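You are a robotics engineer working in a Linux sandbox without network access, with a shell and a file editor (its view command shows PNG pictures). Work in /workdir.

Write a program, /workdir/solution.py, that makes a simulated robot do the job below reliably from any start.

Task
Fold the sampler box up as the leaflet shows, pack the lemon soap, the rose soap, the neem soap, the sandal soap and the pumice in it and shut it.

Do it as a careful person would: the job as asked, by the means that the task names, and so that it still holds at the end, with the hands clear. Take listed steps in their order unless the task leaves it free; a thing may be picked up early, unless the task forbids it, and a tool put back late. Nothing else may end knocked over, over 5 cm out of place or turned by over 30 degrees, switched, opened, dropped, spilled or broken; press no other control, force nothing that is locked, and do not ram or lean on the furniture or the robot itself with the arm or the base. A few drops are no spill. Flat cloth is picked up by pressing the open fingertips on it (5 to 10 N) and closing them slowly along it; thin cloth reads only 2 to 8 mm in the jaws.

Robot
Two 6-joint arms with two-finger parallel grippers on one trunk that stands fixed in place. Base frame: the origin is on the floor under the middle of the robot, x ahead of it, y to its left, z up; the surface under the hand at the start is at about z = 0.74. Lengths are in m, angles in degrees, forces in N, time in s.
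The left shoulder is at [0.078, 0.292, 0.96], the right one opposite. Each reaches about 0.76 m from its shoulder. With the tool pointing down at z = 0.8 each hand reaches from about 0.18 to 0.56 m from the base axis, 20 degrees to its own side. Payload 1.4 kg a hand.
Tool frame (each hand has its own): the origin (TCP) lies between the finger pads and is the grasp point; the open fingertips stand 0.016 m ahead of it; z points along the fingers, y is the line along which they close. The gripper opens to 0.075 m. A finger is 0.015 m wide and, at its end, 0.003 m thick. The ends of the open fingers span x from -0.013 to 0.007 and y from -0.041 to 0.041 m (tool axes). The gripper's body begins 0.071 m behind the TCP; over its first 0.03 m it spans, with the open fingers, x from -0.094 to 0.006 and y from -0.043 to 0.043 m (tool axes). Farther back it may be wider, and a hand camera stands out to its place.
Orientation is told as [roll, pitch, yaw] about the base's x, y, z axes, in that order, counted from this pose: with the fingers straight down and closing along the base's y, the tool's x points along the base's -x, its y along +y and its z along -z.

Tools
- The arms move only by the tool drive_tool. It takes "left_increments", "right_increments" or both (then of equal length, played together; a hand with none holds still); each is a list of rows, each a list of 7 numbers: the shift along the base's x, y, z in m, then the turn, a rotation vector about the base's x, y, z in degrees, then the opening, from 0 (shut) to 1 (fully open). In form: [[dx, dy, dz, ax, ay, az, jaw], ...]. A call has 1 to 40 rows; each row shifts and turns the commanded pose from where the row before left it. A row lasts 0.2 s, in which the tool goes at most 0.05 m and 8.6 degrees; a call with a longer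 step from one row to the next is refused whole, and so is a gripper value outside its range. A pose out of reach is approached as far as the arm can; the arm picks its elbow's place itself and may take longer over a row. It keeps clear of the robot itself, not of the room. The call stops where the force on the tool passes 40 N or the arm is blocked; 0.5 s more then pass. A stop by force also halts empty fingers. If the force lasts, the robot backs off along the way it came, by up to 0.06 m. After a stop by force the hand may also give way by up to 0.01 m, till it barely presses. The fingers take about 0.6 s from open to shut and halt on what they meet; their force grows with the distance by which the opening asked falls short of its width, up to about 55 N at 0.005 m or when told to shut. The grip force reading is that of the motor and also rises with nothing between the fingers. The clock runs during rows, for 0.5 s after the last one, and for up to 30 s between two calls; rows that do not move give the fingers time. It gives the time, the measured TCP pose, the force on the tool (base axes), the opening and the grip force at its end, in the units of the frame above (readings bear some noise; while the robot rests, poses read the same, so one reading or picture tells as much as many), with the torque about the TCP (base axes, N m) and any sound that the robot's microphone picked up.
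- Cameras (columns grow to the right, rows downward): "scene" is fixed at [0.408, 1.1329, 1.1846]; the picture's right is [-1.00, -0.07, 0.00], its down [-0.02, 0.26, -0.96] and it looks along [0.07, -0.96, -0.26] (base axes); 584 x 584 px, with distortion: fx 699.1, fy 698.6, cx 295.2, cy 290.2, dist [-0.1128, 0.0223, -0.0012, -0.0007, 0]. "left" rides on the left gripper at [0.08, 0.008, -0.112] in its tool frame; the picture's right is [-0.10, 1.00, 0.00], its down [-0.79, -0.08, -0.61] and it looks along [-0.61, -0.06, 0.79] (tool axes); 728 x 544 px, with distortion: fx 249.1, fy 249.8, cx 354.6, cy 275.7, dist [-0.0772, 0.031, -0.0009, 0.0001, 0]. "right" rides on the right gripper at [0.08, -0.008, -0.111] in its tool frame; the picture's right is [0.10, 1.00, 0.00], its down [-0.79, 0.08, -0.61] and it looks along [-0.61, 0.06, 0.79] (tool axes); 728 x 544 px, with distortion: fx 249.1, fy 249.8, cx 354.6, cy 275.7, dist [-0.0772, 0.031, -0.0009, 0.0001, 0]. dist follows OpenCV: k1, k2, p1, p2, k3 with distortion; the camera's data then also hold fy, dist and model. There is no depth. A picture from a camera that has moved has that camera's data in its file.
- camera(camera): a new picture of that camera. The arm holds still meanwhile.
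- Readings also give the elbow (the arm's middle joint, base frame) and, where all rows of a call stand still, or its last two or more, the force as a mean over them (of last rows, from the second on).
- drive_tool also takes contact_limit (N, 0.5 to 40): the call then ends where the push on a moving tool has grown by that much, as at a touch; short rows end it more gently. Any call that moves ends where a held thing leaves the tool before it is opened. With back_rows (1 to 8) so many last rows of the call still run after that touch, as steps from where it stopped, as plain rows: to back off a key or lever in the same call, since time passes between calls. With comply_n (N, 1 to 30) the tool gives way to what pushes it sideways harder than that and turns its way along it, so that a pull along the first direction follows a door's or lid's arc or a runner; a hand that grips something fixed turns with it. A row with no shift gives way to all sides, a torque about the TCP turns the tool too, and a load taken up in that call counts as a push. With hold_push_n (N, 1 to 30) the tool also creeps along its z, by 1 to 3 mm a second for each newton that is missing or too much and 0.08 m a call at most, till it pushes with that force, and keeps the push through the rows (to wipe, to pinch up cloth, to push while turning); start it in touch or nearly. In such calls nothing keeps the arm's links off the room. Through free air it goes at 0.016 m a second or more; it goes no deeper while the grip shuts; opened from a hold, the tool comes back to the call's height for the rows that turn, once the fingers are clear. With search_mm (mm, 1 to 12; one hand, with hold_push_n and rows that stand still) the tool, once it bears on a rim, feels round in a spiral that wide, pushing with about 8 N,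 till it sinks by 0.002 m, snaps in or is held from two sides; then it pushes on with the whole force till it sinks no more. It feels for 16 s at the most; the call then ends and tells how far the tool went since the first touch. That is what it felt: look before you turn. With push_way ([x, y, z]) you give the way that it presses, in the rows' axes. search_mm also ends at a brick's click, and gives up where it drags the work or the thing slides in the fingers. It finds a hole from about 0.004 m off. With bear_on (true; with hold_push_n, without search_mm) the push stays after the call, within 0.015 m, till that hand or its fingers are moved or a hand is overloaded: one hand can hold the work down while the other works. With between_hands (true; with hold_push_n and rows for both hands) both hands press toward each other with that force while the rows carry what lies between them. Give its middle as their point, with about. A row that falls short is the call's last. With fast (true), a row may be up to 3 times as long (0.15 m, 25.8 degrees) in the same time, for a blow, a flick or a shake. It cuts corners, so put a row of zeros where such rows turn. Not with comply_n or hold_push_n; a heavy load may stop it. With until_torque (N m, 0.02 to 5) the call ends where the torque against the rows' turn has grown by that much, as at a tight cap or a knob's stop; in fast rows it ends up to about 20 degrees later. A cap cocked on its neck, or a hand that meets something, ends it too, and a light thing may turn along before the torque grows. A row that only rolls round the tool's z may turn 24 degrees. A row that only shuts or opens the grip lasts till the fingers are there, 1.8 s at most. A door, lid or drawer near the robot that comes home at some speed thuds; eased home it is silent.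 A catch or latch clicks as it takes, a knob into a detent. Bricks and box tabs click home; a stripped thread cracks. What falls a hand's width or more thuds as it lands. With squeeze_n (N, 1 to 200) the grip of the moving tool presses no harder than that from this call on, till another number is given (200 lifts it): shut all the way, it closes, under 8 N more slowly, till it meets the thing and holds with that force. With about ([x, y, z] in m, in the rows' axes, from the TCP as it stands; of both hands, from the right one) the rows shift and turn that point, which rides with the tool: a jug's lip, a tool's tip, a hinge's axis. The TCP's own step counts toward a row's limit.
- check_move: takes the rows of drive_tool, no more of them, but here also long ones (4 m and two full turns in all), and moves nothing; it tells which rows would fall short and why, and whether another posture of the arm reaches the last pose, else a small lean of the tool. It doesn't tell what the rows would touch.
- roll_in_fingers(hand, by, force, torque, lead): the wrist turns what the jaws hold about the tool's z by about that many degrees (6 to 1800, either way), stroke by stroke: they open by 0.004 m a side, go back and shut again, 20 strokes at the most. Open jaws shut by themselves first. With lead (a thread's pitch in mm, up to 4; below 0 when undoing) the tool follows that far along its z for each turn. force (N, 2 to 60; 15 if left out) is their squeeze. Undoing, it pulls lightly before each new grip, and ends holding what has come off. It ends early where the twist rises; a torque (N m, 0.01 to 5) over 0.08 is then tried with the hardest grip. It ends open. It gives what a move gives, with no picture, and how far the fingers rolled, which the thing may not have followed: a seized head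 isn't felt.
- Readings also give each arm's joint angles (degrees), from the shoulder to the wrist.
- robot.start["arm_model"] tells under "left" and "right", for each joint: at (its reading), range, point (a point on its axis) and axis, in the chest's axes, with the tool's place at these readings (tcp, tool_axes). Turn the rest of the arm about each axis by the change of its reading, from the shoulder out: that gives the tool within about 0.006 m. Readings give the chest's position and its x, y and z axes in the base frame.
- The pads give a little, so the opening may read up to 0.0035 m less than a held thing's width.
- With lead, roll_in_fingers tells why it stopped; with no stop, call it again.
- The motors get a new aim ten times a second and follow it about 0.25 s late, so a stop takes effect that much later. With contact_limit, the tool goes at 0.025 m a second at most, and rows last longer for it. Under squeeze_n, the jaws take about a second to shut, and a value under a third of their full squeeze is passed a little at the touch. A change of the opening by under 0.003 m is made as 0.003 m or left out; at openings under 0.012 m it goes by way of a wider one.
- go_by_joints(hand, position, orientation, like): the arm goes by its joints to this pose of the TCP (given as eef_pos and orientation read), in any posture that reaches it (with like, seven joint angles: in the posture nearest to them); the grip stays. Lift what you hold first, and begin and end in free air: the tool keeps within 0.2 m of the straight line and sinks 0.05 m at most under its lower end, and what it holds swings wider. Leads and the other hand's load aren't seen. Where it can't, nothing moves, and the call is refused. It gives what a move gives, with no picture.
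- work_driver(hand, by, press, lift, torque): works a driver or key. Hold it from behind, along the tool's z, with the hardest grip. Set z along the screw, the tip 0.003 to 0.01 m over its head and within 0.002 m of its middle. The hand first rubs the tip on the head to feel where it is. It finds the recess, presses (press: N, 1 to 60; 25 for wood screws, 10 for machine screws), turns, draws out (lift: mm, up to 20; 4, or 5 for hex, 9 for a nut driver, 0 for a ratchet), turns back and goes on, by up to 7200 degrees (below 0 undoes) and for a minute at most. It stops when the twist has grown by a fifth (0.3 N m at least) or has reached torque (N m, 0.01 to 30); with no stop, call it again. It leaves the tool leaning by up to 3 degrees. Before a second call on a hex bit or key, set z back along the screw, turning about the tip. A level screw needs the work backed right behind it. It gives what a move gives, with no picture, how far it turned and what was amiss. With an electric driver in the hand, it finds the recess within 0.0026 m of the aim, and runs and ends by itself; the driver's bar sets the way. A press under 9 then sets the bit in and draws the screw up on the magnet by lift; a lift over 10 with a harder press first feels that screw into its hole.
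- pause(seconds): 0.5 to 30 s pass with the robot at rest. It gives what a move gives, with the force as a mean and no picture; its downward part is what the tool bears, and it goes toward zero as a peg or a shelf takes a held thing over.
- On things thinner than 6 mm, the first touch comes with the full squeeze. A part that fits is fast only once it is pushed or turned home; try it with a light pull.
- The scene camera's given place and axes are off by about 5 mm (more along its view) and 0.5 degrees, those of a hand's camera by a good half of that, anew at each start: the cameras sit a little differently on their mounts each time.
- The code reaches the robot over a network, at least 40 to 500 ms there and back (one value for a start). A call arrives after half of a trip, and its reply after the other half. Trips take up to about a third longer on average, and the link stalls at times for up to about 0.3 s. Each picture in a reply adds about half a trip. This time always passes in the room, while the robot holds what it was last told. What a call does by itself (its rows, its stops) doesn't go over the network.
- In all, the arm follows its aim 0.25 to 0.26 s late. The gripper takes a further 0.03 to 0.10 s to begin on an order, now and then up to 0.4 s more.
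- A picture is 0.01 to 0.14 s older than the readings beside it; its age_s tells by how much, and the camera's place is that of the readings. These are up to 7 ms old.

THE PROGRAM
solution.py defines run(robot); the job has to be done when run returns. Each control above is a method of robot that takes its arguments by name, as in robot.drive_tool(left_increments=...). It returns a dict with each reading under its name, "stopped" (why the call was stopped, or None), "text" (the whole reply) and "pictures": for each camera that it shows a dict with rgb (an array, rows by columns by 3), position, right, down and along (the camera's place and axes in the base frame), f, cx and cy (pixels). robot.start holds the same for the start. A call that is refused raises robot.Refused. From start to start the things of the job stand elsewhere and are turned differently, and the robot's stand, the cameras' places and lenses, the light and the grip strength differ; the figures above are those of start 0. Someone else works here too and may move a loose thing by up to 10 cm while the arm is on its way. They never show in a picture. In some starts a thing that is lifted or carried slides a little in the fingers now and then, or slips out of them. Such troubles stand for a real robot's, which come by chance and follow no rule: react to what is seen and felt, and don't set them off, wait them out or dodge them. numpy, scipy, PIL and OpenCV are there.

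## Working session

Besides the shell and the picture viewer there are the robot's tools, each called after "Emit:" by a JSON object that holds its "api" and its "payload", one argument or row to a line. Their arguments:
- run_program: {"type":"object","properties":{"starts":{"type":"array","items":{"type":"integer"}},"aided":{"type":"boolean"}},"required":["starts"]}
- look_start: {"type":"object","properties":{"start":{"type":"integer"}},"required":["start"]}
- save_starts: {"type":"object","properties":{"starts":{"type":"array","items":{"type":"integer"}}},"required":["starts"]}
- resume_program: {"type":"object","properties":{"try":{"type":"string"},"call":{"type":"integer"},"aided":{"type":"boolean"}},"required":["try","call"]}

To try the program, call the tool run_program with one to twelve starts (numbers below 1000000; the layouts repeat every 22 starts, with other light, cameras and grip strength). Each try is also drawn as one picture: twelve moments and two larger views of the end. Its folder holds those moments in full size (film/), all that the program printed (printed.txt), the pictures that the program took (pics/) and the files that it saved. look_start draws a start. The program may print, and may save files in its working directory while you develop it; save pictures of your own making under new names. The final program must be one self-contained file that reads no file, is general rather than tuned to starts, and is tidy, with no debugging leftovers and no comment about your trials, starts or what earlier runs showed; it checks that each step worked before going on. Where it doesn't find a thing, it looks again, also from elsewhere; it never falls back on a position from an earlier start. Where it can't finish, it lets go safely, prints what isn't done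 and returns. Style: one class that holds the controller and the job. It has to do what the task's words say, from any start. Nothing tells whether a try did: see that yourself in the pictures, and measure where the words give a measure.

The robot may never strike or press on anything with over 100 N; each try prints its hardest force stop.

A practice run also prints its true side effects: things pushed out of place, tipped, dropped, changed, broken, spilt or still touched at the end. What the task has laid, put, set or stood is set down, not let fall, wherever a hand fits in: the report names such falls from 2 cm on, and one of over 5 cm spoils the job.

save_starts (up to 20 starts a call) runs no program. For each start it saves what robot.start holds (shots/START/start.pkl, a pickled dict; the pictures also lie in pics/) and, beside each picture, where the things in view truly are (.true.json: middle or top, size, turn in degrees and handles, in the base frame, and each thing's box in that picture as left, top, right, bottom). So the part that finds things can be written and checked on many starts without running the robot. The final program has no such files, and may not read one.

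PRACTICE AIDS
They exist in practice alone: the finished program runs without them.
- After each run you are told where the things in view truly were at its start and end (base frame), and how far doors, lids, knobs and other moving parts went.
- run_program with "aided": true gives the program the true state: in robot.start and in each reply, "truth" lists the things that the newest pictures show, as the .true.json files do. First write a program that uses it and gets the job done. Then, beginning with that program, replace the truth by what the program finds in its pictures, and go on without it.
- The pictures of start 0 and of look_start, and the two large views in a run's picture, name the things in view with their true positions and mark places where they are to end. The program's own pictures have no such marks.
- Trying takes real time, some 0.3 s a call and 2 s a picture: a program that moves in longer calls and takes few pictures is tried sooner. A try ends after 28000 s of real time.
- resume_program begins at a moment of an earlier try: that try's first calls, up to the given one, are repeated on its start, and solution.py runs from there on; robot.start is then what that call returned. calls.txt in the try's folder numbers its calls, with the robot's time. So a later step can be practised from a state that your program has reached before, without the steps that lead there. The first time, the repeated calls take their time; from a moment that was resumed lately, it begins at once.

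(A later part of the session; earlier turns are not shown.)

```bash
cd /workdir && wc prog/*.py && ls dev runs | head -150
```

```text
  318  1997 13338 prog/a_geo.py
  233  1577 12281 prog/b_see.py
  139   899  7025 prog/c_find.py
  380  2429 18991 prog/d_ctl.py
  292  2005 16407 prog/e_table.py
  205  1422 10591 prog/f_tray.py
  195  1229 10434 prog/g_lid.py
   71   337  3414 prog/h_job.py
 1833 11895 92481 total
dev:
base.py
box.py
cal.py
calfit.py
calmodel.py
dry.py
e1.py
e10.py
e11.py
e12.py
e13.py
e14.py
e15.py
e16.py
e17.py
e18.py
e19.py
e2.py
e20.py
e21.py
e22.py
e23.py
e24.py
e25.py
e26.py
e27.py
e28.py
e29.py
e3.py
e30.py
e31.py
e32.py
e33.py
e34.py
e35.py
e4.py
e5.py
e6.py
e7.py
e8.py
e9.py
env.py
flat.py
gaps.py
geo.py
harness.py
kin.py
l.sh
layouts.pkl
lid.py
mk.sh
off.py
ops.py
plan.py
s.sh
sheet.py
smoke.py
stiff.py
sub.py
tips.py
x1.py
x2.py
x3.py
x4.py

runs:
002_start2
004_start5
005_start22
006_start22
007_start7
008_start20
009_start20
010_start20
011_start20
012_start20
013_start20
014_start20
015_start20
016_start20
017_start20
018_start20
019_start20
020_start20
021_start20
022_start20
023_start20
024_start20
025_start20
026_start20
027_start20
028_start20
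029_start20
030_start20
031_start20
032_start20
033_start20
034_start20
035_start20
036_start20
037_start20
038_start20
039_start20
040_start20
041_start20
042_start20
043_start20
044_start20
045_start20
046_start20
047_start20
048_start20
049_start20
050_start20
051_start20
052_start20
053_start20
054_start20
055_start20
056_start20
057_start20
058_start20
059_start1
059_start2
059_start3
059_start4
059_start5
059_start6
059_start7
059_start8
060_start20
061_start20
062_start20
063_start20
064_start20
065_start20
066_start20
067_start20
068_start20
069_start20
070_start20
072_start14
072_start19
072_start2
072_start21
073_start0
073_start10
073_start20
073_start7
```

```bash
cd /workdir && cat prog/f_tray.py
```

```text
    # ------------------------------------------------------------ the tray

    def hold_down(self, s, u, v, lean=30):
        """Presses the card to the table with a shut hand. Gives its goal as a function of the side force to bear."""
        way = Way(vec(max(u, self.near_edge + 12 - self.origin[0]), s * v, 2), sideways(s, lean), 0, vec(4, 0, 16))
        self.park(-s)
        self.approach(s, shifted(way, z=80))
        self.move({s: [shifted(way, z=18), shifted(way, z=2)]})
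        spot = self.aim(s, way)

        def brace(force=0, down=20):
            return self.pushing(s, spot, (0, force, -down), way.point)

        self.move({s: [brace(-2 * s)]}, step=5)
        self.doubt(1.5, 1)
        return brace

    def unhold(self, s, brace):
        goal = brace(down=0)
        self.move({s: [goal]}, step=6)
        self.move({s: [goal._replace(p=goal.p - 95 * goal.R[:, 2])]})
        self.doubt(4, 3)

    def raise_side(self, s):
        """Pries a side wall up by its edge, folds it far over and lets it spring back to upright."""
        def at(v, z, lean=0, inward=0, up=0):
            return Way(vec(45, s * v, z), upright(s * lean), 0, vec(-2, -s * 2.5, 16), (0, -s * inward, up))

        def edge(a, lean, inward=0, up=0, below=0, r=49):
            c, n = cs(a)
            return at(81.5 + r * c + 1.5 * n, 1.5 + r * n - 1.5 * c - below, lean, inward, up)

        def face(a, force=0):
            return edge(a, 20, force * cs(a)[1], force * cs(a)[0], r=38)

        def by_pad(way, jaw=75):
            return Way(way.place - 75 * EX, upright(s * 5), jaw, vec(-2, s * jaw / 2, 16), way.push)

        def follow(path, force, step):
            self.move({s: path, -s: [brace(force * s)]}, step=step)
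            if s * (path[-1].place - self.tip(s, path[-1].point))[1] > 14:
                self.expect(('side', s), 5, 8)
                raise RuntimeError('the finger slid off the edge')

        self.place_blank()
        brace, start = self.hold_down(-s, -30, 28, 35), self.angle('side', s)
        self.approach(s, by_pad(at(140, 35)) if start < 7 else at(141, 35 + 49 * cs(start)[1]))
        self.expect(('side', s), 90, 32)
        for end in SIDES:
            self.expect(('ear', s, end), -15, 14)
        if start < 7:
            self.move({s: [by_pad(at(136, 20)), by_pad(at(136, 5))]})
            self.move({s: [by_pad(at(*row)) for row in ((134, -1), (130.5, -1, 0, 2, -7), (130.5, -1, 0, 13, -7))],
                       -s: [brace(), brace(), brace(9 * s)]}, step=3)
            rows = (4, 13, 75), (12, 13, 75), (20, 13, 75), (28, 12, 66), (35, 10, 57)
            follow([by_pad(edge(a, 0, force), jaw) for a, force, jaw in rows], 9, 1.4)
            away = [by_pad(way, 57) for way in (edge(33, 0, 2), at(130, 20), at(139, 18), at(141, 35))]
            self.move({s: away + [at(141, 35, 10)], -s: [brace()]}, step=8)
        self.move({s: [at(138, 1.5 + 30 * cs(max(0, start - 8))[1], 10)]}, step=10)
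        if start < 40:
            self.move({s: [edge(max(7, start), 10, 3, 0, 5)], -s: [brace()]}, step=4)
            follow([edge(a, 10, 8, 1, 5) for a in (10, 20, 30, 40) if a > start], 6, 2.5)
        over = [(50, 10, 6, 0, 5), (60, 10, 5, 0, 6), (75, 10, 4, 0, 8), (85, 15, 4, 0, 11)]
        over = [edge(*row) for row in over if row[0] > start - 12] + [face(a, 4) for a in (100, 112, 124, 136)]
        self.move({s: over, -s: [brace(3 * s)]}, step=6)
        self.move({s: [face(a, 8) for a in (144, 152, 161)]}, step=3)
        self.pause(8)
        self.move({s: [face(a) for a in (140, 120, 100, 80, 60)] + [at(115, 75, 10)]}, step=15)
        self.unhold(-s, brace)
        self.inspect(s)

    def fold_ear(self, s, end):
        """Sweeps an ear round with one finger, then folds it far over between the fingers and lets it spring back."""
        def sweep(a, jaw, z, r, lean=0, twist=0, force=1.5):
            c, n = cs(a)
            along, outward = vec(end * c, -s * n, 0), vec(end * n, s * c, 0)
            R = upright(s * lean, 0, s * twist * (end < 0))
            finger = finger_points(jaw, [-s]) @ R.T
            height = z - finger[0, 2]
            touch = foremost(finger[finger[:, 2] + height < 50], -outward)
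            place = vec(end * 61, s * 81.5, 0) + r * along + 1.5 * outward - touch
            return Way(vec(*place[:2], height), R, jaw, TIP, -force * outward)

        def fork(deep, jaw, force=0):
            return Way(vec(end * (front - deep), s * (82 - jaw / 2), 33), upright(), jaw, TIP, (-end * force, 0, 0))

        front = 78 if end < 0 else 66
        self.place_blank()
        brace, start = self.hold_down(-s, *((140, 60) if end < 0 else (-95, 45))), self.angle('ear', s, end)
        rows = [(a, 0, 14, 45, 25, 50, f) for a, f in ((-60, 0), (-45, 0.3), (-30, 0.5), (-15, 0.7), (0, 1), (15, 1.5),
                                                       (30, 1.5))]
        rows += [(45, 0, 20, 42, 20, 50), (60, 20, 30, 40, 10, 35), (75, 52, 33, 40, 0, 15, 2),
                 (90, 58, 33, 40, 0, 0, 2.5), (105, 56, 33, 40, 0, 0, 2.5), (118, 48, 33, 40, 0, 0, 2.5)]
        path = [sweep(*row) for row in rows[max(0, sum(row[0] < min(start, 95) - 14 for row in rows) - 1):]]
        self.approach(s, shifted(path[0], 0, s * 10, 72 - path[0].place[2]))
        self.expect(('ear', s, end), 90, 45)
        self.expect(('side', s), 90, 5)
        self.move({s: [shifted(path[0])]})
        self.move({s: path}, step=7)
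        self.move({s: [fork(26, 33.6, 3), fork(30, 28.7, 3)]}, step=5)
        deep = front - end * self.tip(s, TIP)[0]
        self.move({s: [fork(30, 4 + 0.53 * np.clip(deep, 20, 42), 3)]}, step=5)
        self.pause(6)
        self.move({s: [fork(28, 28), fork(20, 38), fork(14, 50)]}, step=12)
        self.rise(s, 45)
        self.unhold(-s, brace)
        self.inspect(s)

    def grip_side(self, s, stage, u, pitch):
        """Takes the box by a side wall to its place for a stage. Gives the hand's goal for tipping it forward."""
        way = Way(vec(u, s * 81.5, 23), upright(0, pitch), 34)
        self.park(-s)
        self.approach(s, shifted(way, z=62))
        self.move({s: [way]})
        self.pinch(s, way)
        self.state[:2], self.state[5] = (self.stage_x(stage, self.work_y), self.work_y), 0
        self.doubt(2, 1)
        self.reframe()
        self.move({s: [way._replace(jaw=0)]}, step=12, swing=4)
        spot, edge = self.aim(s, way), self.origin + self.axes @ FRONT_EDGE

        def tipping(a, force=(0, 0, 0)):
            R = turn(-a * self.axes[:, 1])
            return self.pushing(s, Goal(edge + R @ (spot.p - edge), R @ spot.R, 0), force)

        return tipping

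    def pinch(self, s, way):
        self.move({s: [way._replace(jaw=0)]}, squeeze_n=200)
        if not 1.2 < self.width(s) < 6:
            raise RuntimeError('the fingers missed the card')

    def unpinch(self, s, jaw=32):
        """Opens the fingers where they are and draws them back."""
        goal = Goal(*self.read_pose(s), jaw)
        self.move({s: [goal, goal, goal._replace(p=goal.p - 55 * goal.R[:, 2])]}, squeeze_n=200)

    def crease_front(self):
        """Tips the tray over the front crease, so that the front wall comes back with it and stands off the table."""
        s = -self.far
        tipping = self.grip_side(s, 'front', 0, 17)
        self.expect('front', 24, 12)
        self.move({s: [tipping(a, (0, 0, -5)) for a in range(5, 46, 5)]}, step=8)
        self.pause(4)
        self.move({s: [tipping(a, (0, 0, -3)) for a in range(40, -1, -5)] + [tipping(0, (0, 0, -10))]}, step=8)
        self.unpinch(s)
        self.doubt(8, 3, 1.5)
        self.inspect(-s)

    def lock_front(self):
        """Raises the front wall, rolls its top and the inner wall over the ears and presses the tabs home."""
        s = self.far

        def outside(a, b, c, r):
            ways = [vec(-cs(t)[0], 0, cs(t)[1]) for t in (a, a + b, a + b + c, a + b + c - 90)]
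            return vec(-64.5, s * 42, 1.5) + vec(49.1, 6.6, r, 1.5) @ ways, -ways[3]

        def finger(place, jaw=0, push=None, pitch=0):
            return Way(place, sideways(s, 23, pitch), jaw, vec(3, s * jaw / 2, 16), push)

        def lifting(a, force=2.5):
            place, inward = outside(a, 0, 0, 45.8)
            place = np.maximum(place - (4.7, 0, 13), (-999, -999, 2))
            return finger(place, 0, force * inward, -np.clip((a - 30) / 2, 0, 10))

        def rolling(b, c, jaw=None, pitch=0, force=4):
            place, inward = outside(90, b, c, 33)
            jaw = place[0] + 68 if jaw is None else jaw
            return finger(place - 2.5 * EX * (b + c < 85), jaw, force * inward, pitch)

        def jaws(u, z, jaw, down=0):
            return Way(vec(u, s * 42, z), sideways(s, 23), jaw, vec(3, 0, 16), (0, 0, -down))

        tipping = self.grip_side(-s, 'front', 15, 12)
        self.move({-s: [tipping(0, (0, 0, -15))]}, step=8)
        self.doubt(2, 1)
        start = min(self.angle('front'), 55)
        self.approach(s, shifted(lifting(start - 8), -8, 0, 110 - lifting(start - 8).place[2]))
        for fold, angle in (('front', 90), ('top', 80), ('inner', 99)):
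            self.expect(fold, angle, 25)
        self.move({s: [lifting(start - 8, 0)]})
        self.move({s: [lifting(a) for a in (*np.linspace(start, 60, 4), 70, 80)] + [rolling(0, 0, 0, -20, 3)]}, step=6)
        self.move({s: [rolling(15, 5, 0, -20), rolling(30, 10, 0, -20), rolling(45, 15, 10, -15),
                       rolling(55, 20, 25, -5), rolling(65, 25, 32)]}, step=5)
        self.move({s: [finger(vec(-26, s * 42, 52), 32, (0, 0, -15)), finger(vec(-26, s * 42, 55), 42, (0, 0, -4), 5),
                       rolling(80, 30, force=5), rolling(85, 40, force=5), rolling(85, 55, force=0),
                       jaws(-54, 20, 31), jaws(-54, 11, 31)]}, step=4)
        self.clicks = 0
        for squeeze in (15, 30, 200):
            self.move({s: [jaws(-58, 11, 0)]}, squeeze_n=squeeze)
        self.move({s: [jaws(-60, 10, 0, 15)]}, step=2)
        for squeeze, z in ((20, 10), (12, 9), (8, 8), (5, 7)):
            self.move({s: [jaws(-60, z, 0, 15)]}, squeeze_n=squeeze)
            if self.clicks >= 2:
                break
        self.move({s: [jaws(-60, 9, 0), jaws(-60, 9, 30), jaws(-60, 90, 30)]}, squeeze_n=200)
        self.unpinch(-s)
        self.doubt(5, 2)
        self.locked = self.clicks >= 2
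        if self.locked:
            for fold, angle in zip(FOLDS, (0, 90, 81, 99, None, None, None, 90, 90, 90, None, 90, 90, 90, None)):
                if angle:
                    self.expect(fold, angle, 1.5)
        self.inspect(s)
```

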